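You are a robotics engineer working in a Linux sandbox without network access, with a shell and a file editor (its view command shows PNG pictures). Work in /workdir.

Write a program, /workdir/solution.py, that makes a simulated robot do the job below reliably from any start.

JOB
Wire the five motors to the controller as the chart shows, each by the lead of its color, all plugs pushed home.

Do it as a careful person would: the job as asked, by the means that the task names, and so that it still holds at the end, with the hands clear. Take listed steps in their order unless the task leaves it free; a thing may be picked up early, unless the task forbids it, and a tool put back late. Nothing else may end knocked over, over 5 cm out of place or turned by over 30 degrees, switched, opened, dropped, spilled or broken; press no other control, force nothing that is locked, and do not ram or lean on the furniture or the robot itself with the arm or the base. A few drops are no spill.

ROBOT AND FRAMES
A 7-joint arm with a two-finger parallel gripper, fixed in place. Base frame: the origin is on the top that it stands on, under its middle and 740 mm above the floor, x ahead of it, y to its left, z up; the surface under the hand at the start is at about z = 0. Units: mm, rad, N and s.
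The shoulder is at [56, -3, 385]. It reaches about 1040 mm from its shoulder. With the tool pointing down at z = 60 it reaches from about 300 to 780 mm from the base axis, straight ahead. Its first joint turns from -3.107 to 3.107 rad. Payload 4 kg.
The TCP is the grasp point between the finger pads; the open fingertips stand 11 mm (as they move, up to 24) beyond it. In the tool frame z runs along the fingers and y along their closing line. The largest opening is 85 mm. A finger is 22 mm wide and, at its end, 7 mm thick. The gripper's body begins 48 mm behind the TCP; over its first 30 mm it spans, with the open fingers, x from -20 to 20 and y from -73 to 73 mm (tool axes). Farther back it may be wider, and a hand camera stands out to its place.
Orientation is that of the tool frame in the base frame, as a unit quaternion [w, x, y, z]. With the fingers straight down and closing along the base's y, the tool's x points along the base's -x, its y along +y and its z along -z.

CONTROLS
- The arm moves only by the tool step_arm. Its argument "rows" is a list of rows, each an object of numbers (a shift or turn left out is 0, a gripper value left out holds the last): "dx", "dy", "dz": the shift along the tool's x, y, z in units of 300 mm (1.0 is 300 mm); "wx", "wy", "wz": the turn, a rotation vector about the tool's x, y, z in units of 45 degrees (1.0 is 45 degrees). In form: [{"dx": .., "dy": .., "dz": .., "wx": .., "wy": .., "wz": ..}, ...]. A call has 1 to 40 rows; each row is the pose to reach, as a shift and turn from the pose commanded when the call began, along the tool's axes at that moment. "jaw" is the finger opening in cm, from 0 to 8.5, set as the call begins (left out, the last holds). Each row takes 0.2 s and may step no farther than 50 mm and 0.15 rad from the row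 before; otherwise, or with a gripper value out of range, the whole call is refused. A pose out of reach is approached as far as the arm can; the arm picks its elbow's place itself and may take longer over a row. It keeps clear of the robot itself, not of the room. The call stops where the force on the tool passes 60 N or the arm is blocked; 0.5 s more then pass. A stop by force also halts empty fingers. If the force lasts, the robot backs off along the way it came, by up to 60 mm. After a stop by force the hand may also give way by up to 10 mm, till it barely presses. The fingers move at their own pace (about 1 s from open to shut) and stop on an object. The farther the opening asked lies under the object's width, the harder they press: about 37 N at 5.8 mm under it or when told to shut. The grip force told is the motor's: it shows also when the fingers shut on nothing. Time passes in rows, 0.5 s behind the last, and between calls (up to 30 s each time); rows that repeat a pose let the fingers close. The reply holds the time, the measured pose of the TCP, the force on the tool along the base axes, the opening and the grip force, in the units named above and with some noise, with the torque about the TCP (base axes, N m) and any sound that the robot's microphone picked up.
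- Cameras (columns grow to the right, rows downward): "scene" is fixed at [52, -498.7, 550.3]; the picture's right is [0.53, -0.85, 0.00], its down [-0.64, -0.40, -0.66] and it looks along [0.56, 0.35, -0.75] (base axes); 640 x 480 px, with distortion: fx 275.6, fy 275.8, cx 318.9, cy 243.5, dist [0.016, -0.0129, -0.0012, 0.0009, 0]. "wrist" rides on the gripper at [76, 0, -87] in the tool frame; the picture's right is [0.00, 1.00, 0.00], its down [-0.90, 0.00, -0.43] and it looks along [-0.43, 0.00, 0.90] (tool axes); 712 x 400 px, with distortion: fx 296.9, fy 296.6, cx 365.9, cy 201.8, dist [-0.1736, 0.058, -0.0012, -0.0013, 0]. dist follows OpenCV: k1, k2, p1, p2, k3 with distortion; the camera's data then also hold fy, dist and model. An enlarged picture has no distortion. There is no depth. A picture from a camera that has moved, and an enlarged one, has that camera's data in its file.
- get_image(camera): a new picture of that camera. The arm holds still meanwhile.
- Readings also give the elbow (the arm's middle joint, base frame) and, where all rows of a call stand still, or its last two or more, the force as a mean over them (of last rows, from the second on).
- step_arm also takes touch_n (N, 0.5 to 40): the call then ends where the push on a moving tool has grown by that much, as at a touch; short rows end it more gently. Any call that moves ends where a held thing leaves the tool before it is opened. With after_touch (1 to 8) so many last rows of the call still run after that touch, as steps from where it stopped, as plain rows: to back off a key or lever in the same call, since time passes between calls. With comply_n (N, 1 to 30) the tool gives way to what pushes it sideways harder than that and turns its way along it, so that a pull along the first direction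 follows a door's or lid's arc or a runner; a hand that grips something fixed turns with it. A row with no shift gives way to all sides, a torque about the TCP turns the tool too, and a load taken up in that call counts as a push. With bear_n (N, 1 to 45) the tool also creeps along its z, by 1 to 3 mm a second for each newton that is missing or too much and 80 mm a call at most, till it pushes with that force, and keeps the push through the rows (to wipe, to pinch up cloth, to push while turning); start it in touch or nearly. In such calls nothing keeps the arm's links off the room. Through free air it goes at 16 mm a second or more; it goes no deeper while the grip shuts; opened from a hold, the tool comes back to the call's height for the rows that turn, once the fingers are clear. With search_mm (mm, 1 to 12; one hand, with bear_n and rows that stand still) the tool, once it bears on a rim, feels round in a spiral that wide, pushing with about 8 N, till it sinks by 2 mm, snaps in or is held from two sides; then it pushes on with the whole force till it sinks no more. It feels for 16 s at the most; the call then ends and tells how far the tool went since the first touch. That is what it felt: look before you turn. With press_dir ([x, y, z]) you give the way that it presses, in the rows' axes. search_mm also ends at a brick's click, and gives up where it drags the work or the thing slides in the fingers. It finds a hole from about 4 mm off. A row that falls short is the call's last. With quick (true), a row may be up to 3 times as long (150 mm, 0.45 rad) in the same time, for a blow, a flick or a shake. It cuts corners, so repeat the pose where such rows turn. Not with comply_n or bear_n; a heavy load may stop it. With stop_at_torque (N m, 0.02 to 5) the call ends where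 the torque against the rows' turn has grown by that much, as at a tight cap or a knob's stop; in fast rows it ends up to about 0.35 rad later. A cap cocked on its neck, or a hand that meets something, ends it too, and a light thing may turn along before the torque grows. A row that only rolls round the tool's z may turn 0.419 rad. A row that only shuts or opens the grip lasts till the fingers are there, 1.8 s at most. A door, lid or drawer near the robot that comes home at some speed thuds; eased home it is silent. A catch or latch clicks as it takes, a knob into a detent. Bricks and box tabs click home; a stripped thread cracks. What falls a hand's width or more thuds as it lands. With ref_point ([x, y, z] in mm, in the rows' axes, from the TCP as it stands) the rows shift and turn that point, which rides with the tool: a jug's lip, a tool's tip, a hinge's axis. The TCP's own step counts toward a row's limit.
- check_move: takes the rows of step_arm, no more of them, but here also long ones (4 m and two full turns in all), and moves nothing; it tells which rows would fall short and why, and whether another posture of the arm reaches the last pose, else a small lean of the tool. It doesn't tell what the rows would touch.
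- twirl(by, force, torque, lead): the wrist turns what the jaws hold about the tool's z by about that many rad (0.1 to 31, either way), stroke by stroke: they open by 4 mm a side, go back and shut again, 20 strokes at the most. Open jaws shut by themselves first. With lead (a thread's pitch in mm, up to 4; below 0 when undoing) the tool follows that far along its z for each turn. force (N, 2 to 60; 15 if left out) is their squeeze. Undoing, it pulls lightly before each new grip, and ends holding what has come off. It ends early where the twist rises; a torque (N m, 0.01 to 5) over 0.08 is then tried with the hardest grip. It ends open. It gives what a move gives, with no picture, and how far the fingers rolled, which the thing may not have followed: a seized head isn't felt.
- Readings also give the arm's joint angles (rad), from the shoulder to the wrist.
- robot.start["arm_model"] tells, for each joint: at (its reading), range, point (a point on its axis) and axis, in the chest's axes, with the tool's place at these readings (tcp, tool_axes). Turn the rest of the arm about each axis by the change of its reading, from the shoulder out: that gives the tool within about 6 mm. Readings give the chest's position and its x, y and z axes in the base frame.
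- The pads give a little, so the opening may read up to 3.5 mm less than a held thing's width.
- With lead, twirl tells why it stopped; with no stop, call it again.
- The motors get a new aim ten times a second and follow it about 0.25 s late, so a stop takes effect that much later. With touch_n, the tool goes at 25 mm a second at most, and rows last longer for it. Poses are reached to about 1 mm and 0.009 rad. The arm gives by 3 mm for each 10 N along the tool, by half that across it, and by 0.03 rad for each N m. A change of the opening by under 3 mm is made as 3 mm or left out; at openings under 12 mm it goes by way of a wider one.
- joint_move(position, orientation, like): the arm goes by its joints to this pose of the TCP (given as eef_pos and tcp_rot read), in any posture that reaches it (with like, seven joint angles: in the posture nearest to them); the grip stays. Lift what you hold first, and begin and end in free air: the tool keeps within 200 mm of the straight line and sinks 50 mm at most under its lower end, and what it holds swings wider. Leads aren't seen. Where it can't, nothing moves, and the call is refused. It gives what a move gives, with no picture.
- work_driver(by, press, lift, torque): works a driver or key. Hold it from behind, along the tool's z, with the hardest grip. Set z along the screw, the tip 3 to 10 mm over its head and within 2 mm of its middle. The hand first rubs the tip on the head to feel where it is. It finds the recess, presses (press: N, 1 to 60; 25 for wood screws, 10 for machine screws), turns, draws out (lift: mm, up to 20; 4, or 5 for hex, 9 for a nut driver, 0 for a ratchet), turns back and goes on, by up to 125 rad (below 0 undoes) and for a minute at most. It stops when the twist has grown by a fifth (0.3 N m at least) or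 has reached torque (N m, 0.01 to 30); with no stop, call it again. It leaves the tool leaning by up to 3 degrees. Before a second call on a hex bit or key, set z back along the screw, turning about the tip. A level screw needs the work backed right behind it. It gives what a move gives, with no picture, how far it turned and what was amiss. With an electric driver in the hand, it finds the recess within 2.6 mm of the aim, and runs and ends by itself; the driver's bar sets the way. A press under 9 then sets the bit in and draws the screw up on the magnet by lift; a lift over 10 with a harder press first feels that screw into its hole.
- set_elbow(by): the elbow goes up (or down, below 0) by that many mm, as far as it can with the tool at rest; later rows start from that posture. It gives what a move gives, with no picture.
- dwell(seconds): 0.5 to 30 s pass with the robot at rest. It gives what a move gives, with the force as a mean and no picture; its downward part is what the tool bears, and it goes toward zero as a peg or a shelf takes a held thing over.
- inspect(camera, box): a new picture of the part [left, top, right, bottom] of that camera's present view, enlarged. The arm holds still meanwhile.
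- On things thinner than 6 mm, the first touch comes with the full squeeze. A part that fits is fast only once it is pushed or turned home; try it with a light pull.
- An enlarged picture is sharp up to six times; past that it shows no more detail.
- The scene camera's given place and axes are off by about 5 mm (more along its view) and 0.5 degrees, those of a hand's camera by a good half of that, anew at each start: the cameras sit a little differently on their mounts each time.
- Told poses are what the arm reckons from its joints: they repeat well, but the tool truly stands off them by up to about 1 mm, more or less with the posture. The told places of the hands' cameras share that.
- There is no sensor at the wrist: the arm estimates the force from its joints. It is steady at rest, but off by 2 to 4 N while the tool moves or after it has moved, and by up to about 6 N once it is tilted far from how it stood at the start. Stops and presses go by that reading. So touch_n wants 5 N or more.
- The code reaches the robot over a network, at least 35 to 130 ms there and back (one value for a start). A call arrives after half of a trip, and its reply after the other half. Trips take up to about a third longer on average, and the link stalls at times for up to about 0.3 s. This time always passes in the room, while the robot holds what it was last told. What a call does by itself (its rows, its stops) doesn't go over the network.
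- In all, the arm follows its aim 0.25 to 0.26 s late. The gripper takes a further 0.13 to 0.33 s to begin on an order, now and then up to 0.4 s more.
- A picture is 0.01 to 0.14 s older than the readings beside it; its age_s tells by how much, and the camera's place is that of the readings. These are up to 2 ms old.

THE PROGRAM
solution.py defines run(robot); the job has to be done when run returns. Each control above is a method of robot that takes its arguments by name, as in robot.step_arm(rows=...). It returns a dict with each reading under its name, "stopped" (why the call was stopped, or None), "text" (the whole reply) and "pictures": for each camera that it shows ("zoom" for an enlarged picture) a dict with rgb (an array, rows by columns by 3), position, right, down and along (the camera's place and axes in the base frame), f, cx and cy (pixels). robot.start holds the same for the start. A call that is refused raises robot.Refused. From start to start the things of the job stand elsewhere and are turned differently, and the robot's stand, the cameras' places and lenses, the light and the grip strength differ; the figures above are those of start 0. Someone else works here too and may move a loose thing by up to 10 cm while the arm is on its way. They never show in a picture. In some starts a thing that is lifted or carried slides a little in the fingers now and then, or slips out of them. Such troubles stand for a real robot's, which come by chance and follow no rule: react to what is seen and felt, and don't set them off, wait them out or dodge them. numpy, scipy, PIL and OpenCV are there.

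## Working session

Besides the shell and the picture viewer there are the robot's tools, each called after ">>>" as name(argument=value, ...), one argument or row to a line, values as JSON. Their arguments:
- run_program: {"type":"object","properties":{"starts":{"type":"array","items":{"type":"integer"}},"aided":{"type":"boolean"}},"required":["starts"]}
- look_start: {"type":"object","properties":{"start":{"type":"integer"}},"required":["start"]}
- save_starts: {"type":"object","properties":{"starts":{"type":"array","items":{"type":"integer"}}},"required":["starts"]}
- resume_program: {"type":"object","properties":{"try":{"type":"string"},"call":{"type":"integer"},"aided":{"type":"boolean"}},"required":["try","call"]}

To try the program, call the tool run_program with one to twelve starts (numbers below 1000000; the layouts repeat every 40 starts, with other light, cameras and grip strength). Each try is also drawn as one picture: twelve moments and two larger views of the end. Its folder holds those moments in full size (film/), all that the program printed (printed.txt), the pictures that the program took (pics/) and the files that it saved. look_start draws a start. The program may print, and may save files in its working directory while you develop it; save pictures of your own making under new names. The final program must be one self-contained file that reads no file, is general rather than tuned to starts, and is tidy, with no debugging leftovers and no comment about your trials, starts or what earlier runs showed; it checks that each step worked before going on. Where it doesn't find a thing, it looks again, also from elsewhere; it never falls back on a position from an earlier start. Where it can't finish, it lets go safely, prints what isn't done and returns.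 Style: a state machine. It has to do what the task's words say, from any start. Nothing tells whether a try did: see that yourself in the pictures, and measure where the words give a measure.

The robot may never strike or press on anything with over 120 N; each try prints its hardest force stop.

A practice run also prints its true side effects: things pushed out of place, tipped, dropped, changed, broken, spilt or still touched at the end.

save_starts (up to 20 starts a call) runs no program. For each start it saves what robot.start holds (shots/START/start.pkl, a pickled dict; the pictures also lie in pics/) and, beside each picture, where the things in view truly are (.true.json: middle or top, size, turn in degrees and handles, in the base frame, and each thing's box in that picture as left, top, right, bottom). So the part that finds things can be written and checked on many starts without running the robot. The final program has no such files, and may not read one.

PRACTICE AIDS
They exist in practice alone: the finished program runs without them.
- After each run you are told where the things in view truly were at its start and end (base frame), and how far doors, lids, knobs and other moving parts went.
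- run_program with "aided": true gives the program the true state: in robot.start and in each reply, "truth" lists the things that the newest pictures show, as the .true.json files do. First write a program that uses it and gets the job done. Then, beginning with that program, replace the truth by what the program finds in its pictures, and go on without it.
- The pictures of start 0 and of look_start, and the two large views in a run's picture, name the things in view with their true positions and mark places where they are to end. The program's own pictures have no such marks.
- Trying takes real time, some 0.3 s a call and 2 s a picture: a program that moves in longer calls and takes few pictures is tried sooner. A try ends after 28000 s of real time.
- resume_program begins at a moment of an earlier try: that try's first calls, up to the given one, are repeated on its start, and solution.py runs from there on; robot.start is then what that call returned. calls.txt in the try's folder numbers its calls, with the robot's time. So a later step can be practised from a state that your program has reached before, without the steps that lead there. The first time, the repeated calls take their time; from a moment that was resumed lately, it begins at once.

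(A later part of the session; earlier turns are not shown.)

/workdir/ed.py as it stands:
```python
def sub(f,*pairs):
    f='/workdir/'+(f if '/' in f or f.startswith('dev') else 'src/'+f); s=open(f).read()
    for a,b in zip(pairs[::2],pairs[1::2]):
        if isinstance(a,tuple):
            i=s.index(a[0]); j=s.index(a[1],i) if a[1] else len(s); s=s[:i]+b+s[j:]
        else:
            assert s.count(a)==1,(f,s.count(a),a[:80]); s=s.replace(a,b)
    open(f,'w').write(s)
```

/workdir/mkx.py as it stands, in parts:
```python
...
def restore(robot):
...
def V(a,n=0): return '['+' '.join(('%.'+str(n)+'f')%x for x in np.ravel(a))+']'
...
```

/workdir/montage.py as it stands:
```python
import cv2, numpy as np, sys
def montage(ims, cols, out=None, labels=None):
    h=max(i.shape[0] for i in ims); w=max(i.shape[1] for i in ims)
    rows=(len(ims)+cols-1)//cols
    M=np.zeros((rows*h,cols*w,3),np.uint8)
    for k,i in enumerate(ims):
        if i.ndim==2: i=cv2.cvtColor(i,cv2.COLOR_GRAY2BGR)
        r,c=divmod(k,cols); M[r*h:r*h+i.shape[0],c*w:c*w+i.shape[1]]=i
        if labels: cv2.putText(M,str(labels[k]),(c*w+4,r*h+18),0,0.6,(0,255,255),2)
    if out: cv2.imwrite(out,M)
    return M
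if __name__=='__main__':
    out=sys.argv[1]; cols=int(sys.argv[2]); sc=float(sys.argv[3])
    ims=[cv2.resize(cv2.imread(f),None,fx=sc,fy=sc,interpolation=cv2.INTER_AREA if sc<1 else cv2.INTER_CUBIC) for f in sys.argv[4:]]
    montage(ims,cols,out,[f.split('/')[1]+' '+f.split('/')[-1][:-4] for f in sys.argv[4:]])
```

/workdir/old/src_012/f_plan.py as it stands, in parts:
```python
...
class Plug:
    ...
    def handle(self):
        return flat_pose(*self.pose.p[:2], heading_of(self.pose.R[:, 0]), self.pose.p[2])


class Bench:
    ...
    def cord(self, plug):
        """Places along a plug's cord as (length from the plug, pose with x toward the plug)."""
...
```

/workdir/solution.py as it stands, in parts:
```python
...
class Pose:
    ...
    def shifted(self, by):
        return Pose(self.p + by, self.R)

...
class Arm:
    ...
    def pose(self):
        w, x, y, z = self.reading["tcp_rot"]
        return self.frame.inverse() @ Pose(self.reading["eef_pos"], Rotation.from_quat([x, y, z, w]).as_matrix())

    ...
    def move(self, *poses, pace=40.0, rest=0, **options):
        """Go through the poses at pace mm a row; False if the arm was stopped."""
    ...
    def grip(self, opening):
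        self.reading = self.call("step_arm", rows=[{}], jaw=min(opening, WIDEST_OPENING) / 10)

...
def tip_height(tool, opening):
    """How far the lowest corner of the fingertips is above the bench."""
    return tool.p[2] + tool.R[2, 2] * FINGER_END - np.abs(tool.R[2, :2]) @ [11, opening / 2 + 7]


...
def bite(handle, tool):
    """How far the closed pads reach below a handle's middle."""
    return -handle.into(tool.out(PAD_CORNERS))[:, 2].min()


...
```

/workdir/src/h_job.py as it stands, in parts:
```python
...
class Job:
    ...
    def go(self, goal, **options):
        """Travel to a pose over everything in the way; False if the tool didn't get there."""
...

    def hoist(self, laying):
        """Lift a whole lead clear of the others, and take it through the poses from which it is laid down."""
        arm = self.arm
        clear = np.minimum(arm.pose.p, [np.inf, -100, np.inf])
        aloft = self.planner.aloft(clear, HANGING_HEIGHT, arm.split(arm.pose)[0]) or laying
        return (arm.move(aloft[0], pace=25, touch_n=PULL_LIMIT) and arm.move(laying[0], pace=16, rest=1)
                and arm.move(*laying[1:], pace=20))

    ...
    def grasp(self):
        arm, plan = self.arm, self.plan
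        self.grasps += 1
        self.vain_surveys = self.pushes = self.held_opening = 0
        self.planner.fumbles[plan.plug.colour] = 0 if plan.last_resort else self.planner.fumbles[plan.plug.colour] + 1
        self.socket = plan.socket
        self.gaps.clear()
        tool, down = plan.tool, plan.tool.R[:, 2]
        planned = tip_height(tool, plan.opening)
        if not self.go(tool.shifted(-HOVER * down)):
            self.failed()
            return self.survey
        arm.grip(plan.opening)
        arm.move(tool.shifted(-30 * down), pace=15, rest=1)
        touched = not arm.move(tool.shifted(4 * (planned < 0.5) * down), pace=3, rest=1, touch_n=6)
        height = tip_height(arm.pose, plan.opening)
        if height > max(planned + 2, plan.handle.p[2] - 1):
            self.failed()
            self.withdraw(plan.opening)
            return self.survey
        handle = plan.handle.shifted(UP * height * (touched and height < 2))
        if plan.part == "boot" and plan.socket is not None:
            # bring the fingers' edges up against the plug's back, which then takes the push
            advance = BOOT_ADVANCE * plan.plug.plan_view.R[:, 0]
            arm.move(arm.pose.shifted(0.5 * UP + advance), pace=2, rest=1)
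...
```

View /workdir/v/w.png

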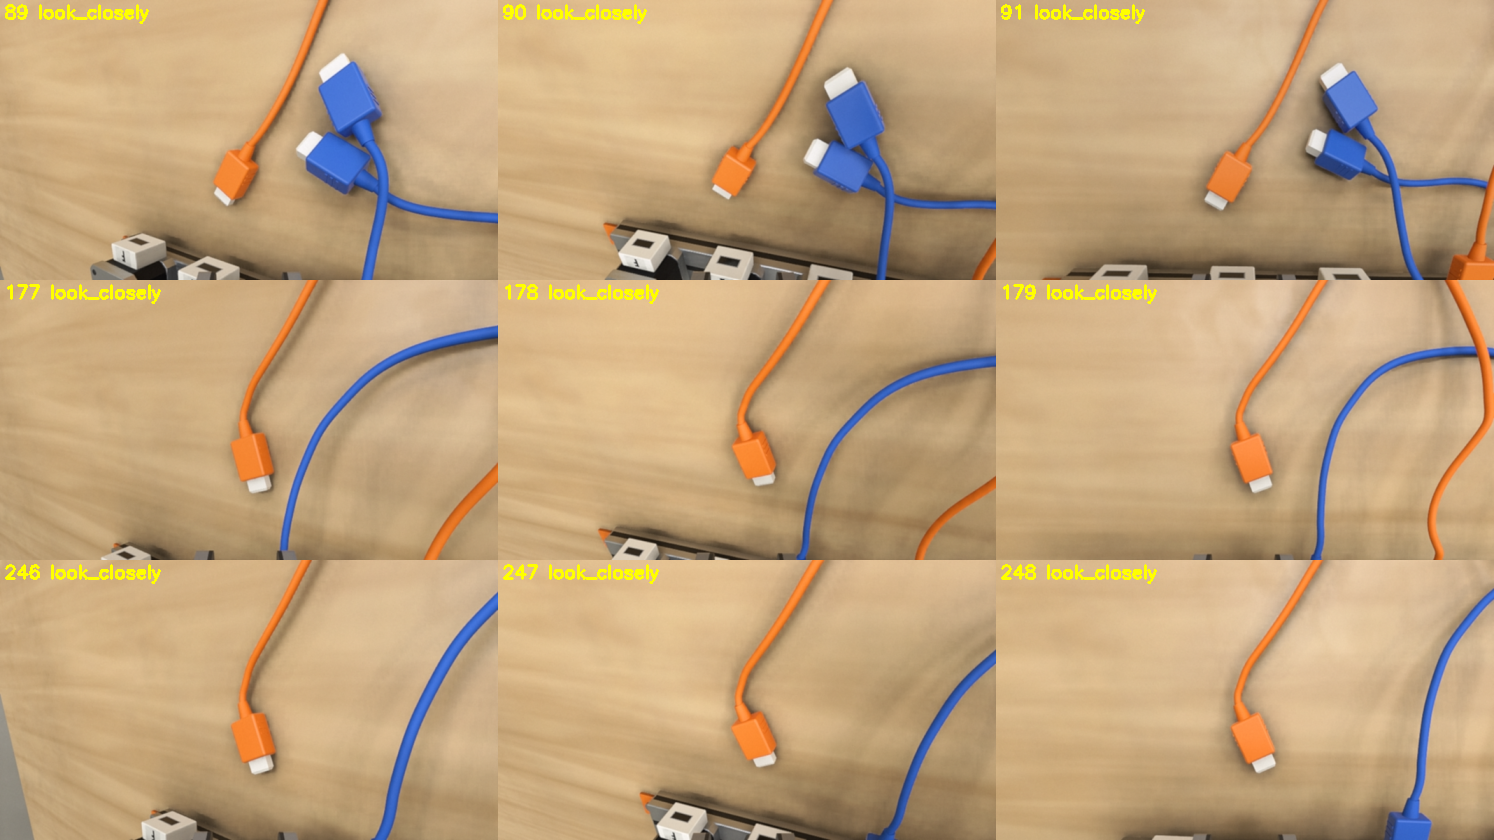

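```bash
cd /workdir && cat build.sh && cat dev_job.py && cat mkx.py && cat lg.py && ls runs/059_start157
```

```text
cd /workdir; if [ "$1" = final ]; then cat src/[a-z]_*.py > solution.py; python chk.py -u; else cat src/[a-z]_*.py dev_job.py > solution.py; python chk.py; fi


# ---- dev only
import pickle, time as _time
LOG=[]; OUT=[]; FORCE=[]; STOP_AFTER_ALIGN=False
def P(*a): OUT.append(' '.join(str(x) for x in a))
def V(a,n=0): return '['+' '.join(('%.'+str(n)+'f')%x for x in np.ravel(a))+']'
class Rec:
    def __init__(s,robot): s.r=robot; s.start=robot.start; s.Refused=robot.Refused; s.job=None; s.tag=''; s.n=0; s.pressing=None; s.low=999; s.J=[]; s.jm=0
    def __getattr__(s,n):
        f=getattr(s.r,n)
        def g(**kw):
            r=f(**kw); s.n+=1; arm=s.job.arm
            if 'elbow' in r:
                s.low=min(s.low,r['elbow'][2]); s.J.append(np.r_[s.n,r['joint angles'],r['elbow'],r['eef_pos']])
                for l in r['text'].split('\n'):
                    if l.startswith('out of reach'): P('    #%d SHORT'%s.n,l[49:150])
            if n in('joint_move','set_elbow'): P('    JOINT',V(arm.reading['joint angles'],2),'->',V(r['joint angles'],2)); s.jm+=1
            heard=[l for l in r['text'].split('\n') if l.startswith('heard')]
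            if n in('inspect','get_image'):
                for k,p in r['pictures'].items():
                    q=dict(p); q['rgb']=cv2.imencode('.png',p['rgb'])[1]
                    OUT[max(i for i,l in enumerate(OUT) if l[0]!=' ')]+=' p%d'%len(LOG)
                    LOG.append(dict(tag=s.tag,cam=kw['camera'],pic=q,truth=r.get('truth'),err=arm.camera_error.copy(),gains=arm.gains.copy(),tool=(arm.pose.p,arm.pose.R),frame=(arm.frame.p,arm.frame.R),jaw=arm.opening,seated=dict(s.job.seated),shoulder=arm.shoulder,
                        colour=s.job.plan.plug.colour if s.job.plan else None,spot=s.job.plan.plug.pose.p if s.job.plan else None,socket=s.job.socket,grip=(s.job.grip.p,s.job.grip.R) if s.job.grip else None))
                if heard: P('    ',*heard)
            elif s.pressing is not None:
                OUT[-1]+=' %.0fN/%.1f'%(-(np.array(r['ft_force'])@arm.frame.R)[1],(arm.frame.into(r['eef_pos'])-s.pressing.p)[1])+''.join(' '+h[7:] for h in heard)+(' STOP '+r['stopped'][:60] if r.get('stopped') else '')
            elif r.get('stopped') or heard:
                P('    #%d'%s.n,V(arm.frame.into(r['eef_pos']),1),'F',V(np.array(r['ft_force'])@arm.frame.R),r['grip_width'],(r['stopped'] or '').replace('the force on the tool changed by as much as was asked; the commanded pose now lies on the','T#').split('#')[0].replace('stopped in row ','r')[:60],*heard)
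            return r
        return g
def _grip(g): return V(g.p,1)+V(np.degrees(turn_vector(np.diag([-1,1,-1.])@g.R)),1)
def _wrap(name,show):
    f=globals()[name]
    def g(*a,**k):
        r=f(*a,**k); show(a,r); return r
    globals()[name]=g
def _plug(p): return '%s%s%d'%(p.colour[0],V(p.pose.p[:2]),np.degrees(p.heading))
def run(robot):
    rec=Rec(robot); job=Job(rec); rec.job=job; arm=job.arm; state=job.find_rig; line=[]; t0=_time.process_time()
    _wrap('held_plug',lambda a,r:P('    held',_grip(arm.pose.inverse()@r[0]),'%.2f'%r[1],arm.opening,'prior',_grip(arm.pose.inverse()@a[2])))
    _wrap('boot_held_plug',lambda a,r:P('    boot',None if r is None else V(np.degrees(turn_vector(a[2].R.T@r.R))[:2],1),arm.opening))
    _wrap('crossed_share',lambda a,r:r>0.01 and P('    crossed %.2f'%r))
    _wrap('resting_plug',lambda a,r:P('    close %.2f'%r[0],V(r[1].p,1)))
    _wrap('seated_plug',lambda a,r:P('    gap',job.socket,r if r is None else '%.1f'%r))
    _wrap('find_socket',lambda a,r:a[1] is BASE and P('    socket',None if r is None else V(a[0].pose.p+a[0].rays(r)[0]*(a[0].rays(r)[0]@(a[2]-a[0].pose.p))-a[2],1)))
    _wrap('calibrate',lambda a,r:P('    agreeing',r[2]))
    pr=arm.press
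    def press(goal,*a):
        P('    press'); rec.pressing=goal; r=pr(goal,*a); rec.pressing=None; OUT[-1]+=' jaw %.1f'%arm.opening; return r
    arm.press=press
    rp=job.planner.resting_place
    def resting_place(plan,grip,bench):
        r=rp(plan,grip,bench); P('    rest',None if r is None else V((r@grip).p)+' hd %d'%np.degrees(heading_of((r@grip).R[:,0]))); return r
    job.planner.resting_place=resting_place
    try:
        while state:
            name=state.__name__; rec.tag=name
            if name!='check_all': P('%s #%d t=%.0f'%(name,rec.n,arm.reading['time_s']))
            state=state(); nxt=state.__name__ if state else ''; p=job.plan
            if name in('find_rig','align'): P('    shoulder',V(arm.shoulder,1),'err',V(arm.camera_error[:3],1),V(arm.camera_error[3:]*1000,1),'frame',V(arm.frame.p,1),'%.4f'%heading_of(arm.frame.R[:,0]))
            if name=='read_chart':
                n=sum(e['tag']==name for e in LOG)//4
                if n!=1 or job.wiring!={'red':(0,5),'green':(1,6),'blue':(2,7),'yellow':(3,8),'orange':(4,9)}: line.append('CHART%d%s'%(n,job.wiring))
            if name=='unplug' and p.plug.colour in FORCE: FORCE.remove(p.plug.colour)
            if name=='survey' and nxt=='choose': job.bench.plugs=[q for q in job.bench.plugs if q.colour not in FORCE or len(job.planner.free_sockets(q.colour))==2]
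            if name=='survey' and nxt=='choose': P('   ',*[_plug(q) for q in job.bench.plugs])
            if name=='choose' and p:
                q=p.plug; P('    plan',_plug(q),'z%.0f p%d r%d cov%d'%(q.pose.p[2],np.degrees(q.pitch),np.degrees(q.roll),q.covered),'sock',p.socket,p.part,'%.0f'%p.length,'cost %.1f'%p.cost+' end%d'%q.end*(len(job.planner.free_sockets(q.colour))==2)+' RESORT'*p.last_resort,
                  *(['lean/roll',V(np.degrees(np.arcsin([-p.tool.R[2,0],p.tool.R[2,1]]))),'tip %.0f snag %.1f reach %.0f'%(tip_height(p.tool,p.opening),snag_cost(q.around,p.tool,p.opening),np.linalg.norm(arm.wrist(p.tool)))] if p.tool else []),*(['lay',V(p.laying[0].p[:2]),'%d'%np.degrees(arm.split(p.laying[0])[0])] if p.laying else []))
            if name=='grasp': P('    jaw',job.held_opening); line.append(p.plug.colour[0]+(str(p.socket)+'b'*(p.part=='boot')+'^'*bool(p.laying) if p.socket is not None else dict(body='M',boot='B',cord='C',bow='H')[p.part])+'U'*(nxt=='unplug')+'!'*(nxt not in('lift','unplug')))
            if name=='unplug' and nxt!='carry': line[-1]+='!unp'
            if name in('lift','carry','line_up') and nxt=='lay_down' and p.socket is not None: line[-1]+='!'+name[:3]
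            if name=='push' and nxt!='survey': line[-1]+={'line_up':'+','lay_down':'v'}.get(nxt,'~')
            if name=='align' and STOP_AFTER_ALIGN: print(*[l for l in OUT if 'shoulder' in l or 'agreeing' in l],sep='\n'); break
            if name=='press_home': line.append('P%d'%job.socket)
            if name=='look_closely' and nxt=='survey': line.append('?')
            if name=='survey' and nxt=='check_all' and len(job.seated)<10: line.append('POP')
    finally:
        print(' '.join(line),'| seated',len(job.seated),'snapped',len(job.snapped),'gaps %.1f..%.1f'%(min(job.gaps.values(),default=9),max(job.gaps.values(),default=9)),'cpu %.0f'%(_time.process_time()-t0),'elbow %.0f'%rec.low,'J%d'%rec.jm,'short %d'%sum('SHORT' in l for l in OUT))
        open('trace.txt','w').write('\n'.join(OUT)); pickle.dump(dict(log=LOG,J=np.array(rec.J)),open('log.pkl','wb'))
# mkx.py RUN pic_index body.py -> solution.py with the job's state restored from the log
import sys,glob
from vw import *
e=load_log(run_dir(sys.argv[1]))['log'][int(sys.argv[2])]
src=''.join(open(f).read() for f in sorted(glob.glob('src/[a-z]_*.py')))
head=f'''
def restore(robot):
    st=robot.start
    st.setdefault("pictures",{{}})
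    if "wrist" not in st["pictures"]: st["pictures"]["wrist"]=robot.get_image(camera="wrist")["pictures"]["wrist"]
    if "arm_model" not in st: st["arm_model"]=dict(point=np.zeros((7,3)))
    if "eef_pos" not in st or True:
        r=robot.dwell(seconds=0.5); pics=robot.get_image(camera="wrist")["pictures"]; am=st["arm_model"]; st.update(r); st["pictures"]=pics; st["arm_model"]=am
    job=Job(robot); arm=job.arm
    arm.frame=Pose({e['frame'][0].tolist()},{e['frame'][1].tolist()}); arm.camera_error=np.array({e['err'].tolist()}); arm.gains=np.array({e['gains'].tolist()})
    arm.shoulder_in_base=arm.frame.out({e['shoulder'].tolist()})
    job.seated.update({ {int(k):v for k,v in e['seated'].items()} })
    job.wiring.update({{colour: (row, 5 + row) for row, colour in enumerate(("red", "green", "blue", "yellow", "orange"))}})
    return job
def V(a,n=0): return '['+' '.join(('%.'+str(n)+'f')%x for x in np.ravel(a))+']'
'''
open('solution.py','w').write(src+head+open(sys.argv[3]).read())
import pickle, cv2, numpy as np, glob, sys
def load_src(*parts):
    g={}
    src=''.join(open(f).read() for p in parts for f in sorted(glob.glob(f'/workdir/src/{p}_*.py')))
    open('/tmp/_mod.py','w').write(src)
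    exec(compile(src,'/tmp/_mod.py','exec'),g); return g
def load_log(d):
    L=pickle.load(open(f'/workdir/runs/{d}/log.pkl','rb'))
    for e in L['log']:
        if 'pic' in e: e['pic']['rgb']=cv2.imdecode(e['pic']['rgb'],1)
    return L
np.set_printoptions(suppress=True,linewidth=170)
def draw(G,v,pose,im,col=(255,255,255),k=1):
    pts,_,_=G['plug_outline'](v,pose,99)
    for p in v.project(pose.out(pts)): cv2.circle(im,tuple(np.round(((p+.5)*k-.5)*8).astype(int)),10,col,-1,cv2.LINE_AA,shift=3)
calls.txt
film
film.png
log.pkl
pics
printed.txt
solution.py
trace.txt
```

```bash
cd /workdir && cat > /tmp/e1.py <<'EOF'
from ed import sub
sub('h_job.py',
'''    def hoist(self, laying):''',
'''    def come_down(self, tool, opening):
        """Lower the fingers along themselves, until they touch if they are to reach the bench; True if they touched."""
        beyond = 4 * (tip_height(tool, opening) < 0.5)
        return not self.arm.move(tool.shifted(beyond * tool.R[:, 2]), pace=3, rest=1, touch_n=6)

    def sweep_in(self, tool, opening):
        """Come down with the fingers wider apart and narrow them on the bench, which takes a kinked cord between them."""
        arm, touched = self.arm, False
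        for extra, rise in ((18, 12), (12, 0.5), (6, 0.5), (0, 0.5)):
            arm.move(arm.pose.shifted(-rise * tool.R[:, 2]))
            arm.grip(opening + extra)
            touched = self.come_down(tool, opening)
        return touched

    def hoist(self, laying):''',
'''        planned = tip_height(tool, plan.opening)
        if not self.go(''','''        if not self.go(''',
'''        touched = not arm.move(tool.shifted(4 * (planned < 0.5) * down), pace=3, rest=1, touch_n=6)
        height = tip_height(arm.pose, plan.opening)
        if height > max(planned + 2, plan.handle.p[2] - 1):''',
'''        touched = self.come_down(tool, plan.opening)
        if plan.part == "boot" and -4 < bite(plan.handle, arm.pose) < bite(plan.handle, tool) - 2 < 1:
            touched = self.sweep_in(tool, plan.opening)
        height = tip_height(arm.pose, plan.opening)
        if height > max(tip_height(tool, plan.opening) + 2, plan.handle.p[2] - 1):''')
EOF
python /tmp/e1.py 2>&1 || (cp /tmp/e1.py ./_e1.py && python _e1.py; rm _e1.py)
cat > x9.py <<'EOF'
def run(robot):
    job=restore(robot); arm=job.arm; job.snapped=set(job.seated)
    cd=job.come_down
    def come_down(tool,opening):
        r=cd(tool,opening); print('   down',r,'tip %.1f'%tip_height(arm.pose,arm.opening),'bite %.1f of %.1f'%(bite(job.plan.handle,arm.pose),bite(job.plan.handle,tool)),arm.opening); return r
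    job.come_down=come_down
    state=job.survey; n=0
    while state and 9 not in job.seated and job.grasps<5:
        name=state.__name__; state=state(); p=job.plan
        print(name, '%.1f'%arm.opening, *( [p.plug.colour,p.part,p.socket,V(p.plug.pose.p),'%.1f'%p.cost] if name=='choose' and p else []))
    print(job.seated, job.snapped)
EOF
python mkx.py 059_start157 179 x9.py && python -c "import ast;ast.parse(open('solution.py').read())" && diff old/src_055/h_job.py src/h_job.py
```

```text
24c24
< SURVEY_VARIANTS = [(0, 330, 80), (-80, 280, 110), (80, 280, 40), (0, 420, 100)]
---
> SURVEY_VARIANTS = [(0, 330, 80), (-80, 280, 110), (80, 280, 40), (0, 420, 100)] * 2
94a95,108
>     def come_down(self, tool, opening):
>         """Lower the fingers along themselves, until they touch if they are to reach the bench; True if they touched."""
>         beyond = 4 * (tip_height(tool, opening) < 0.5)
>         return not self.arm.move(tool.shifted(beyond * tool.R[:, 2]), pace=3, rest=1, touch_n=6)
> 
>     def sweep_in(self, tool, opening):
>         """Come down with the fingers wider apart and narrow them on the bench, which takes a kinked cord between them."""
>         arm, touched = self.arm, False
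>         for extra, rise in ((18, 12), (12, 0.5), (6, 0.5), (0, 0.5)):
>             arm.move(arm.pose.shifted(-rise * tool.R[:, 2]))
>             arm.grip(opening + extra)
>             touched = self.come_down(tool, opening)
>         return touched
> 
265d278
<         planned = tip_height(tool, plan.opening)
271c284,286
<         touched = not arm.move(tool.shifted(4 * (planned < 0.5) * down), pace=3, rest=1, touch_n=6)
---
>         touched = self.come_down(tool, plan.opening)
>         if plan.part == "boot" and -4 < bite(plan.handle, arm.pose) < bite(plan.handle, tool) - 2 < 1:
>             touched = self.sweep_in(tool, plan.opening)
273c288
<         if height > max(planned + 2, plan.handle.p[2] - 1):
---
>         if height > max(tip_height(tool, plan.opening) + 2, plan.handle.p[2] - 1):
```

>>> resume_program(
  try="059_start157",
  call=644,
)

```text
start 157: the program ran to its end; ended at 1515 s after 155 calls; force stops 0; side effects: rig lead f b is still touched; rig lead f is still touched; picture: runs/060_start157/film.png
truly, at the start (base frame, mm): red motor lead middle [711.0, -288.0, 3.0]; red plug middle [703.0, -195.0, 6.0], turned -14.0 degrees; red plug middle [762.0, -209.0, 6.0], turned -14.0 degrees; green motor lead middle [489.0, -278.0, 3.0]; green plug middle [417.0, -218.0, 6.0], turned 32.0 degrees; green plug middle [468.0, -186.0, 6.0], turned 32.0 degrees; blue motor lead middle [924.0, -194.0, 3.0]; blue plug middle [893.0, -106.0, 6.0], turned 1.0 degrees; blue plug middle [953.0, -105.0, 6.0], turned 1.0 degrees; yellow motor lead middle [289.0, -194.0, 3.0]; yellow plug middle [213.0, -139.0, 6.0], turned 35.0 degrees; yellow plug middle [261.0, -104.0, 6.0], turned 35.0 degrees; orange motor lead middle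 [649.0, -207.0, 4.0]; orange plug middle [657.0, -109.0, 6.0], turned -20.0 degrees; orange plug middle [713.0, -130.0, 6.0], turned -20.0 degrees; wiring chart middle [606.0, 176.0, 133.0], turned -1.0 degrees
truly, at the end (base frame, mm): red motor lead middle [428.0, -190.0, 17.0]; red plug middle [360.0, -109.0, 34.0], turned 1.0 degrees; red plug middle [494.0, -98.0, 34.0], turned 0.0 degrees; green motor lead middle [481.0, -190.0, 15.0]; green plug middle [425.0, -109.0, 34.0], turned 0.0 degrees; green plug middle [532.0, -98.0, 34.0], turned 0.0 degrees; blue motor lead middle [639.0, -191.0, 17.0]; blue plug middle [570.0, -98.0, 34.0], turned 1.0 degrees; blue plug middle [715.0, -109.0, 34.0], turned 0.0 degrees; yellow motor lead middle [289.0, -194.0, 3.0]; yellow plug middle [213.0, -139.0, 6.0], turned 35.0 degrees; yellow plug middle [261.0, -104.0, 6.0], turned 35.0 degrees; orange motor lead middle [644.0, -212.0, 19.0]; orange plug middle [646.0, -98.0, 34.0], turned -1.0 degrees; orange plug middle [675.0, -153.0, 6.0], turned 22.0 degrees; wiring chart middle [606.0, 176.0, 133.0], turned -1.0 degrees
survey 25.7
choose 25.7 orange boot 9 [182 -93 6] 2.1
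look_closely 25.7
choose 25.7 orange boot 9 [181 -94 7] 2.1
   down True tip 3.4 bite -0.3 of 3.0 13.6
grasp 14.9
rise 26.4
survey 26.4
choose 26.4 orange body None [172 -88 6] 7.0
look_closely 26.4
choose 26.4 orange body None [173 -88 8] 6.2
   down True tip -0.1 bite 6.3 of 6.2 26.4
grasp 18.3
lift 18.3
lay_down 36.0
rise 26.0
survey 26.0
choose 26.0 orange boot 9 [108 -87 6] 4.2
look_closely 26.0
choose 26.0 orange boot 9 [108 -87 6] 2.1
   down True tip 3.6 bite -1.8 of 1.9 13.9
   down True tip -1.1 bite 0.4 of 1.9 31.9
   down True tip -0.7 bite 0.8 of 1.9 26.0
   down True tip -0.5 bite 1.5 of 1.9 20.1
   down False tip -0.3 bite 2.2 of 1.9 13.9
grasp 5.9
lift 3.1
lay_down 23.9
rise 26.0
survey 26.0
choose 26.0 orange boot 9 [99 -65 6] 2.2
look_closely 26.0
choose 26.0 orange boot 9 [99 -65 6] 2.1
   down True tip -0.1 bite 1.9 of 1.9 13.9
grasp 7.8
lift 7.8
carry 7.1
line_up 7.1
push 7.1
lay_down 23.9
rise 26.0
survey 26.0
choose 26.0 orange boot 9 [105 -69 6] 3.4
look_closely 26.0
choose 26.0 orange boot 9 [105 -69 6] 3.1
   down True tip -0.2 bite 2.2 of 1.9 13.9
grasp 7.8
{6: 'green', 1: 'green', 5: 'red', 0: 'red', 2: 'blue', 7: 'blue', 4: 'orange'} {0, 1, 2, 4, 5, 6, 7}
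```

```bash
cd /workdir && cp old/solution_final_055.py solution.py && md5sum solution.py && ls runs | tail -3 && ls runs/060_start157 runs/060_start157/pics | head -80 && sed -n 80,259p src/d_plug.py
```

```text
50ae309208a66ba0beaa4346eccd6411  solution.py
059_start163
059_start169
060_start157
runs/060_start157:
calls.txt
film
film.png
pics
printed.txt
solution.py

runs/060_start157/pics:
701_zoom.json
701_zoom.png
702_wrist.json
702_wrist.png
704_wrist.json
704_wrist.png
706_wrist.json
706_wrist.png
708_wrist.json
708_wrist.png
710_wrist.json
710_wrist.png
712_zoom.json
712_zoom.png
714_zoom.json
714_zoom.png
716_zoom.json
716_zoom.png
730_wrist.json
730_wrist.png
732_wrist.json
732_wrist.png
734_wrist.json
734_wrist.png
736_zoom.json
736_zoom.png
738_zoom.json
738_zoom.png
740_zoom.json
740_zoom.png
758_wrist.json
758_wrist.png
760_wrist.json
760_wrist.png
762_wrist.json
762_wrist.png
764_zoom.json
764_zoom.png
766_zoom.json
766_zoom.png
768_zoom.json
768_zoom.png
789_zoom.json
789_zoom.png
800_wrist.json
800_wrist.png
802_wrist.json
802_wrist.png
804_wrist.json
804_wrist.png
806_zoom.json
806_zoom.png
808_zoom.json
808_zoom.png
810_zoom.json
810_zoom.png
818_zoom.json
818_zoom.png
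821_zoom.json
821_zoom.png
843_wrist.json
843_wrist.png
845_wrist.json
845_wrist.png
847_wrist.json
847_wrist.png
849_zoom.json
849_zoom.png
851_zoom.json
851_zoom.png
853_zoom.json
        on_flank = (np.abs(ways[:, 1]) > 0.7) & (np.abs(points[:, 0]) < BODY_HALF[0])
        pixels = view.project(pose.out(points))
        normals = unit(view.project(pose.out(points + 0.1 * ways)) - pixels)
        edges, weights = find_edges(view, colour, pixels, normals, on_nose, max(reach * scale, 2.0))
        return (view, points, edges, normals), np.array([weights, on_flank, on_nose])

    def misses(change):
        pose = moved(change)
        gaps = [((view.project(pose.out(points)) - edges) * normals).sum(1) for view, points, edges, normals in sights]
        return np.concatenate(gaps) / scale + change[6] + change[7] * on_flank

    for reach in (2.5, 1.6, 1.0, 0.7, 0.7):
        sights, marks = zip(*(sighting(view, moved(change), reach) for view in views))
        weights, on_flank, on_nose = np.hstack(marks)
        doubt = noise + spread[7] * on_flank
        for _ in range(4):
            miss = misses(change)
            trust = weights / doubt / np.sqrt(3 + 3 * (miss / (0.25 * (reach - 0.6) + doubt)) ** 2)
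            slope = np.column_stack([(misses(change + step) - miss) / 1e-4 for step in np.eye(8) * 1e-4])
            change -= np.linalg.lstsq(np.r_[slope * trust[:, None], np.diag(1 / spread)],
                                      np.r_[miss * trust, change / spread], rcond=None)[0]
    found = weights * (np.abs(misses(change)) < 2 * noise + doubt)
    return moved(change), float(np.average(found, weights=1 - 0.6 * on_flank - 0.3 * on_nose))


def plug_shadows(eye, pose, frame, half):
    """Masks of a plug's coloured parts and its nose, cast from the eye on a frame's plane at 1 mm a pixel."""
    eye = frame.into(eye)
    masks = {}
    for name, (core, radius) in PLUG_PARTS.items():
        points = frame.into(pose.out(core + 0.85 * radius * np.sign(core)))
        cast = (eye + (points - eye) * eye[2] / (eye[2] - points[:, 2:]))[:, :2] + half
        masks[name] = np.zeros((2 * half + 1,) * 2, np.uint8)
        cv2.fillConvexPoly(masks[name], np.round((cast[hull_of(cast)]) * 16).astype(np.int32), 1, shift=4)
    coloured = cv2.erode(masks["body"], np.ones((2, 2))) | masks["boot"]
    return coloured, masks["nose"] & ~coloured


def plane_map(view, image, frame, half):
    """An image of the view resampled on a frame's plane at 1 mm a pixel."""
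    xs, ys = np.meshgrid(*[np.arange(-half, half + 1)] * 2)
    return sample(image, view.project(frame.out(np.stack([xs, ys, 0 * xs], -1))))


def match_plug(views, colour, frame, postures, reach):
    """The best of some poses, each shifted up to reach mm in a frame's plane, as (score, pose)."""
    half = 30
    planes = [[plane_map(view, view.maps[name], frame, half + reach) for name in (colour, "lead", "white")]
              for view in views]
    best = (-np.inf, None)
    for posture in postures:
        scores = 0
        for view, (own, lead, white) in zip(views, planes):
            coloured, nose = plug_shadows(view.pose.p, frame @ posture, frame, half)
            ring = cv2.dilate(coloured, np.ones((7, 7))) & ~coloured
            inner, ring, nose = (np.float32(mask / max(mask.sum(), 12)) for mask in (coloured, ring, nose))
            scores += sum(cv2.matchTemplate(image, weights / len(views), cv2.TM_CCORR) for image, weights in (
                (own, 0.6 * inner - 0.7 * ring - 0.1 * nose), (lead, 0.4 * inner), (white, 0.15 * nose)))
        row, column = np.unravel_index(scores.argmax(), scores.shape)
        if scores[row, column] > best[0]:
            best = (float(scores[row, column]), frame @ posture.shifted([column - reach, row - reach, 0]))
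    return best


def rolled(pose, angle):
    return pose @ Pose(np.zeros(3), turn([angle, 0, 0]))


def lying_plug(view, colour, spot):
    """A plug lying flat near a spot in a picture from well above, as (score, pose)."""
    score, pose = match_plug([view], colour, flat_pose(*spot[:2], 0, BODY_HALF[2]), ALL_HEADINGS, 7)
    if score < 0.5:
        return 0.0, pose
    pose, found = fit_plug([view], colour, pose, LYING)
    return score * (0.5 + found / 2), pose


def resting_plug(views, colour, spot):
    """A plug near a spot, at any height and on any side, from several close pictures, as (score, pose)."""
    score, start = max((match_plug(views, colour, flat_pose(*spot[:2], 0, z), ALL_HEADINGS, 14)
                        for z in (6, 12, 19, 27, 36)), key=lambda item: item[0])
    if score < 0.45:
        return 0.0, start
    pose, found = fit_plug(views, colour, start, RESTING)
    if found < 0.85:
        turns = [Pose(np.zeros(3), turn(UP * angle)) for angle in (-0.26, 0, 0.26, np.pi)]
        for roll in (-0.6, 0.6, np.pi / 2):
            _, guess = match_plug(views, colour, start, [rolled(posture, roll) for posture in turns], 5)
            other, share = fit_plug(views, colour, guess, RESTING)
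            if share > found + 0.02:
                pose, found = other, share
    return found, pose if pose.R[2, 2] > 0 else rolled(pose, np.pi)


def held_plug(view, colour, guess, spread):
    """The pose of the plug between the fingers and the share of its outline found; it may have slid or tipped."""
    pose, found = fit_plug([view], colour, guess, spread)
    if found < 0.75:
        starts = [match_plug([view], colour, guess, [Pose(np.zeros(3), turn([0, pitch, 0]))], 12)[1]
                  for pitch in (0, -0.2, 0.2)]
        for start in [guess.shifted(1.5 * guess.R[:, 0])] + starts:
            other, share = fit_plug([view], colour, start, SLIPPED)
            if share > found + 0.08:
                pose, found = other, share
    return pose, found


def boot_held_plug(view, colour, guess, tool):
    """The pose of a plug held by its boot, from its front edge as it shows between the fingers; None if it has slid."""
    corner = [BODY_HALF[0] - 0.8, 0, BODY_HALF[2]]
    across = np.arange(-2.5, 2.6, 0.5)
    midway = guess.into(tool.out(tool.into(guess.out(corner)) * [1, 0, 1]))
    points = midway * [0, 1, 0] + corner + grid([0], across, [0])
    pixels = view.project(guess.out(points))
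    per_mm = view.project(guess.out(points + [1, 0, 0])) - pixels
    steps = np.arange(-5, 5, 0.25)
    coloured = sample(view.maps[colour], pixels[:, None] + steps[:, None] * per_mm[:, None]) > 0.5
    rough = steps[np.argmax(np.cumsum(coloured.mean(0) - 0.5))]
    edges, weights = find_edges(view, colour, pixels + rough * per_mm, unit(per_mm), np.zeros(len(points), bool),
                                np.linalg.norm(per_mm[0]))
    ahead = ((edges - pixels) * per_mm).sum(1) / (per_mm ** 2).sum(1)
    slope, offset = np.polyfit(across, ahead, 1)
    if weights.mean() < 0.6 or abs(offset) > 3.5 or np.std(ahead - slope * across) > 0.4:
        return None
    # an edge that seems farther ahead stands higher; small offsets come from play along the boot
    roll, rise = (value - np.clip(value, -play, play) for value, play in ((slope / 1.1, 0.04), (offset / 1.1, 0.6)))
    return guess.turned(guess.R @ [roll, -rise / 27, 0], guess.out([-15, 0, 0]))


def seated_plug(view, colour, seat):
    """By how many mm a plug stands out of its seat, judged by its rear end, or None if none is there."""
    pose, found = max((fit_plug([view], colour, seat @ flat_pose(-gap, 0, 0), SEATED, front=4.0) for gap in (0, 3, 6)),
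                      key=lambda item: item[1])
    return -seat.into(pose.p)[0] if found > 0.5 else None


def crossed_share(view, colour, pose):
    """The share of a plug's top that shows the colour of another lead."""
    pixels = view.project(pose.out(grid(range(-10, 11), range(-6, 7), [BODY_HALF[2]])))
    return (sample(view.maps["lead"], pixels) - sample(view.maps[colour], pixels) > 0.7).mean()


def between_pads(grip):
    """A plug's pose in the tool frame as the pads leave it when they close on its body: centred and square."""
    along = unit(grip.R[:, 0] * [1, 0, 1])
    across = np.array([0, np.copysign(1, grip.R[1, 1]), 0])
    return Pose(grip.p * [1, 0, 1], np.column_stack([along, across, np.cross(along, across)]))


def plug_spots(view, colour):
    """Places on the bench, seen from well above, where the colour covers a patch too wide for a cord."""
    rows, columns = np.nonzero(cv2.erode(view.maps[colour], np.ones((4, 4))) > 0.5)
    if not len(rows):
        return []
    pixels = np.c_[columns, rows][::len(rows) // 2500 + 1]
    spots = view.at_height(pixels, BODY_HALF[2])
    disc = np.array([[x, y, 0] for x, y in grid(*[range(-9, 10, 3)] * 2) if np.hypot(x, y) < 10])
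    cover = sample(view.maps[colour], view.project(spots[:, None] + disc)).mean(1) * (-view.rays(pixels)[:, 2] > 0.65)
    found = []
    while cover.max() > 0.5:
        near = np.linalg.norm(spots - spots[cover.argmax()], axis=1)
        found.append(spots[(near < 14) & (cover > 0.8 * cover.max())].mean(0))
        cover[(near < 8) | (np.linalg.norm(spots - found[-1], axis=1) < 17)] = 0
    return found


def cord_points(views, centre):
    """For each colour, the points near a centre that all pictures show on a cord's middle line or a plug."""
    span, heights = np.arange(-76, 77, 1.5), np.arange(-1, 58, 1.5)
    cells = np.stack(np.meshgrid(centre[0] + span, centre[1] + span, heights, indexing="ij"), -1)
    pixels = [view.project(cells) for view in views]
    hidden = [0.6 * sample(view.maps["lead"], places) * (heights < 9) for view, places in zip(views, pixels)]
    points = {}
    for colour in LEAD_COLOURS:
        shown = [sample(cv2.GaussianBlur(view.maps[colour], (0, 0), view.scale(centre)), places)
                 for view, places in zip(views, pixels)]
        solid = np.sort(shown, axis=0)[1] * np.maximum(shown, hidden).prod(0)
        solid = gaussian_filter1d(solid, 1.5, axis=2, mode="nearest")
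        points[colour] = cells[(solid > 0.2) & (solid >= maximum_filter1d(solid, 9, axis=2))]
    return points
```

```bash
cd /workdir && ls runs/060_start157/pics | grep png | tail -12; python - <<'EOF'
import cv2,glob
from montage import montage
names=['766','789','808','818','821','851']
ims=[cv2.resize(cv2.imread(f'runs/060_start157/pics/{n}_zoom.png'),(712,400)) for n in names]
montage(ims,2,'v/w.png',names)
EOF
```

```text
804_wrist.png
806_zoom.png
808_zoom.png
810_zoom.png
818_zoom.png
821_zoom.png
843_wrist.png
845_wrist.png
847_wrist.png
849_zoom.png
851_zoom.png
853_zoom.png
```

View /workdir/v/w.png

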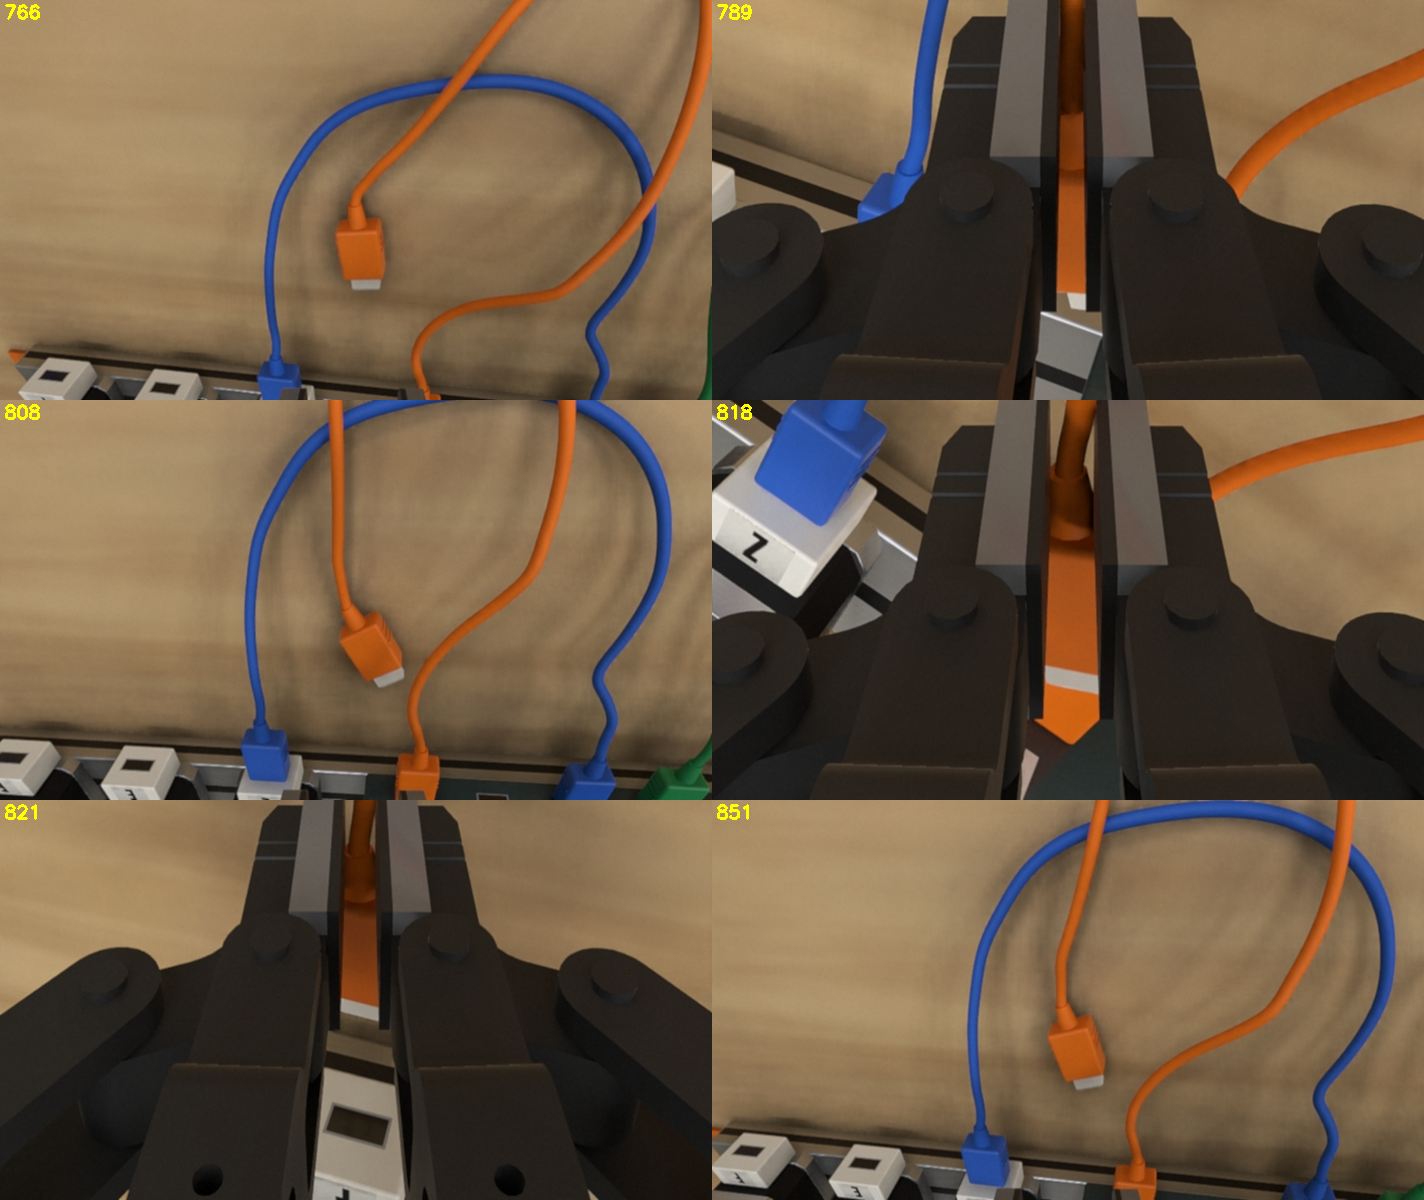

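```bash
cd /workdir && cat > _e.py <<'EOF'
from ed import sub
sub('h_job.py',
'''        if plan.part == "boot" and -4 < bite(plan.handle, arm.pose) < bite(plan.handle, tool) - 2 < 1:
''','''        on_cord = touched and 2 < tip_height(arm.pose, plan.opening) < 5
        if plan.part == "boot" and on_cord and bite(plan.handle, arm.pose) < 1:
''',
'''        """Come down with the fingers wider apart and narrow them on the bench, which takes a kinked cord between them."""''',
'''        """Come down with the fingers wider apart and narrow them on the bench, which gathers in a kinked cord."""''')
EOF
python _e.py; rm _e.py
cat > x9.py <<'EOF'
def run(robot):
    job=restore(robot); arm=job.arm; job.snapped=set(job.seated)
    cd=job.come_down
    def come_down(tool,opening):
        r=cd(tool,opening); print('   down',r,'tip %.1f'%tip_height(arm.pose,arm.opening),'bite %.1f of %.1f'%(bite(job.plan.handle,arm.pose),bite(job.plan.handle,tool)),arm.opening); return r
    job.come_down=come_down
    state=job.survey; n=0; line=[]
    while state and job.grasps<14:
        name=state.__name__; state=state(); p=job.plan
        if name=='grasp': print('grasp',p.plug.colour,p.part,p.socket,V(p.plug.pose.p),'%.1f'%p.cost,'held',job.held_opening)
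        if name in('lift','line_up','push'): print('   ',name,'%.1f'%arm.opening,'->',state.__name__)
    print(job.seated, job.snapped, job.gaps)
EOF
python mkx.py 059_start157 179 x9.py && python -c "import ast;ast.parse(open('solution.py').read())"
```

```text
(no output)
```

>>> resume_program(
  try="059_start157",
  call=644,
)

```text
start 157: the program ran to its end; ended at 2159 s after 503 calls; force stops 0; side effects: rig lead f a is still touched; picture: runs/061_start157/film.png
truly, at the start (base frame, mm): red motor lead middle [711.0, -288.0, 3.0]; red plug middle [703.0, -195.0, 6.0], turned -14.0 degrees; red plug middle [762.0, -209.0, 6.0], turned -14.0 degrees; green motor lead middle [489.0, -278.0, 3.0]; green plug middle [417.0, -218.0, 6.0], turned 32.0 degrees; green plug middle [468.0, -186.0, 6.0], turned 32.0 degrees; blue motor lead middle [924.0, -194.0, 3.0]; blue plug middle [893.0, -106.0, 6.0], turned 1.0 degrees; blue plug middle [953.0, -105.0, 6.0], turned 1.0 degrees; yellow motor lead middle [289.0, -194.0, 3.0]; yellow plug middle [213.0, -139.0, 6.0], turned 35.0 degrees; yellow plug middle [261.0, -104.0, 6.0], turned 35.0 degrees; orange motor lead middle [649.0, -207.0, 4.0]; orange plug middle [657.0, -109.0, 6.0], turned -20.0 degrees; orange plug middle [713.0, -130.0, 6.0], turned -20.0 degrees; wiring chart middle [606.0, 176.0, 133.0], turned -1.0 degrees
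truly, at the end (base frame, mm): red motor lead middle [428.0, -190.0, 17.0]; red plug middle [360.0, -109.0, 34.0], turned 1.0 degrees; red plug middle [494.0, -98.0, 34.0], turned 0.0 degrees; green motor lead middle [481.0, -190.0, 15.0]; green plug middle [425.0, -109.0, 34.0], turned 0.0 degrees; green plug middle [532.0, -98.0, 34.0], turned 0.0 degrees; blue motor lead middle [643.0, -191.0, 16.0]; blue plug middle [570.0, -98.0, 34.0], turned 1.0 degrees; blue plug middle [715.0, -109.0, 34.0], turned 0.0 degrees; yellow motor lead middle [289.0, -194.0, 3.0]; yellow plug middle [213.0, -139.0, 6.0], turned 35.0 degrees; yellow plug middle [261.0, -104.0, 6.0], turned 35.0 degrees; orange motor lead middle [655.0, -213.0, 22.0]; orange plug middle [646.0, -98.0, 34.0], turned 0.0 degrees; orange plug middle [679.0, -204.0, 7.0], turned 22.0 degrees; wiring chart middle [606.0, 176.0, 133.0], turned -1.0 degrees
   down True tip 3.6 bite -1.6 of 1.9 13.6
   down True tip 1.8 bite -2.5 of 1.9 31.6
   down True tip 2.4 bite -2.2 of 1.9 25.7
   down True tip 2.4 bite -1.3 of 1.9 19.5
   down True tip 2.6 bite -0.6 of 1.9 13.6
grasp orange boot 9 [181 -94 6] 2.1 held 0.0
   down True tip 3.7 bite -1.7 of 1.9 13.9
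   down True tip 1.6 bite -2.3 of 1.9 31.9
   down True tip 2.1 bite -2.0 of 1.9 26.0
   down True tip 2.6 bite -1.6 of 1.9 20.1
   down True tip 2.6 bite -0.7 of 1.9 13.9
grasp orange boot 9 [184 -82 6] 5.1 held 0.0
   down True tip 3.6 bite -1.7 of 1.9 13.9
   down True tip 2.5 bite -3.2 of 1.9 32.5
   down True tip 2.8 bite -2.7 of 1.9 26.4
   down True tip 3.3 bite -2.5 of 1.9 20.5
   down True tip 3.3 bite -1.6 of 1.9 14.3
grasp orange boot 9 [187 -70 6] 2.1 held 0.0
   down True tip 3.4 bite -1.6 of 1.6 13.6
   down True tip 0.2 bite -2.0 of 1.6 32.5
   down True tip -0.7 bite 0.1 of 1.6 26.4
   down True tip -0.4 bite 1.2 of 1.6 19.5
   down False tip -0.5 bite 2.3 of 1.6 13.6
grasp orange boot 9 [186 -56 7] 2.3 held 2.5
   down False tip 27.5 bite 6.5 of 7.0 26.4
grasp orange body 4 [76 -11 34] 8.5 held 18.0
    line_up 18.0 -> push
    push 26.7 -> survey
   down True tip 4.0 bite 5.2 of 8.3 13.6
grasp orange boot None [211 -83 10] 6.1 held 0.0
   down False tip -0.2 bite 5.4 of 5.3 26.0
grasp orange body None [211 -91 8] 6.5 held 18.3
    lift 18.0 -> lay_down
   down False tip 27.3 bite 6.7 of 7.0 26.0
grasp orange body 4 [76 -11 34] 8.5 held 18.0
    line_up 18.0 -> push
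    push 26.7 -> survey
   down False tip -0.3 bite 4.8 of 3.0 13.6
grasp orange boot None [143 -140 10] 6.5 held 4.0
    lift 3.1 -> lay_down
   down False tip 26.8 bite 7.2 of 7.0 26.0
grasp orange body 4 [76 -11 34] 8.5 held 18.0
    line_up 18.0 -> push
    push 26.7 -> survey
   down False tip -0.0 bite 6.0 of 6.0 26.7
grasp orange body None [190 -112 6] 6.2 held 18.0
    lift 18.0 -> lay_down
   down True tip -0.2 bite 7.3 of 7.3 25.7
grasp orange body None [109 -103 9] 6.7 held 18.0
    lift 18.0 -> lay_down
   down True tip 0.1 bite 5.9 of 6.0 26.0
grasp orange body None [121 -156 6] 8.2 held 18.0
    lift 18.0 -> lay_down
   down False tip 26.8 bite 7.2 of 7.0 25.7
grasp orange body 4 [76 -11 34] 8.5 held 18.0
{6: 'green', 1: 'green', 5: 'red', 0: 'red', 2: 'blue', 7: 'blue', 4: 'orange'} {0, 1, 2, 4, 5, 6, 7} {}
```

```bash
cd /workdir && cp old/solution_final_055.py solution.py
```

```text
(no output)
```

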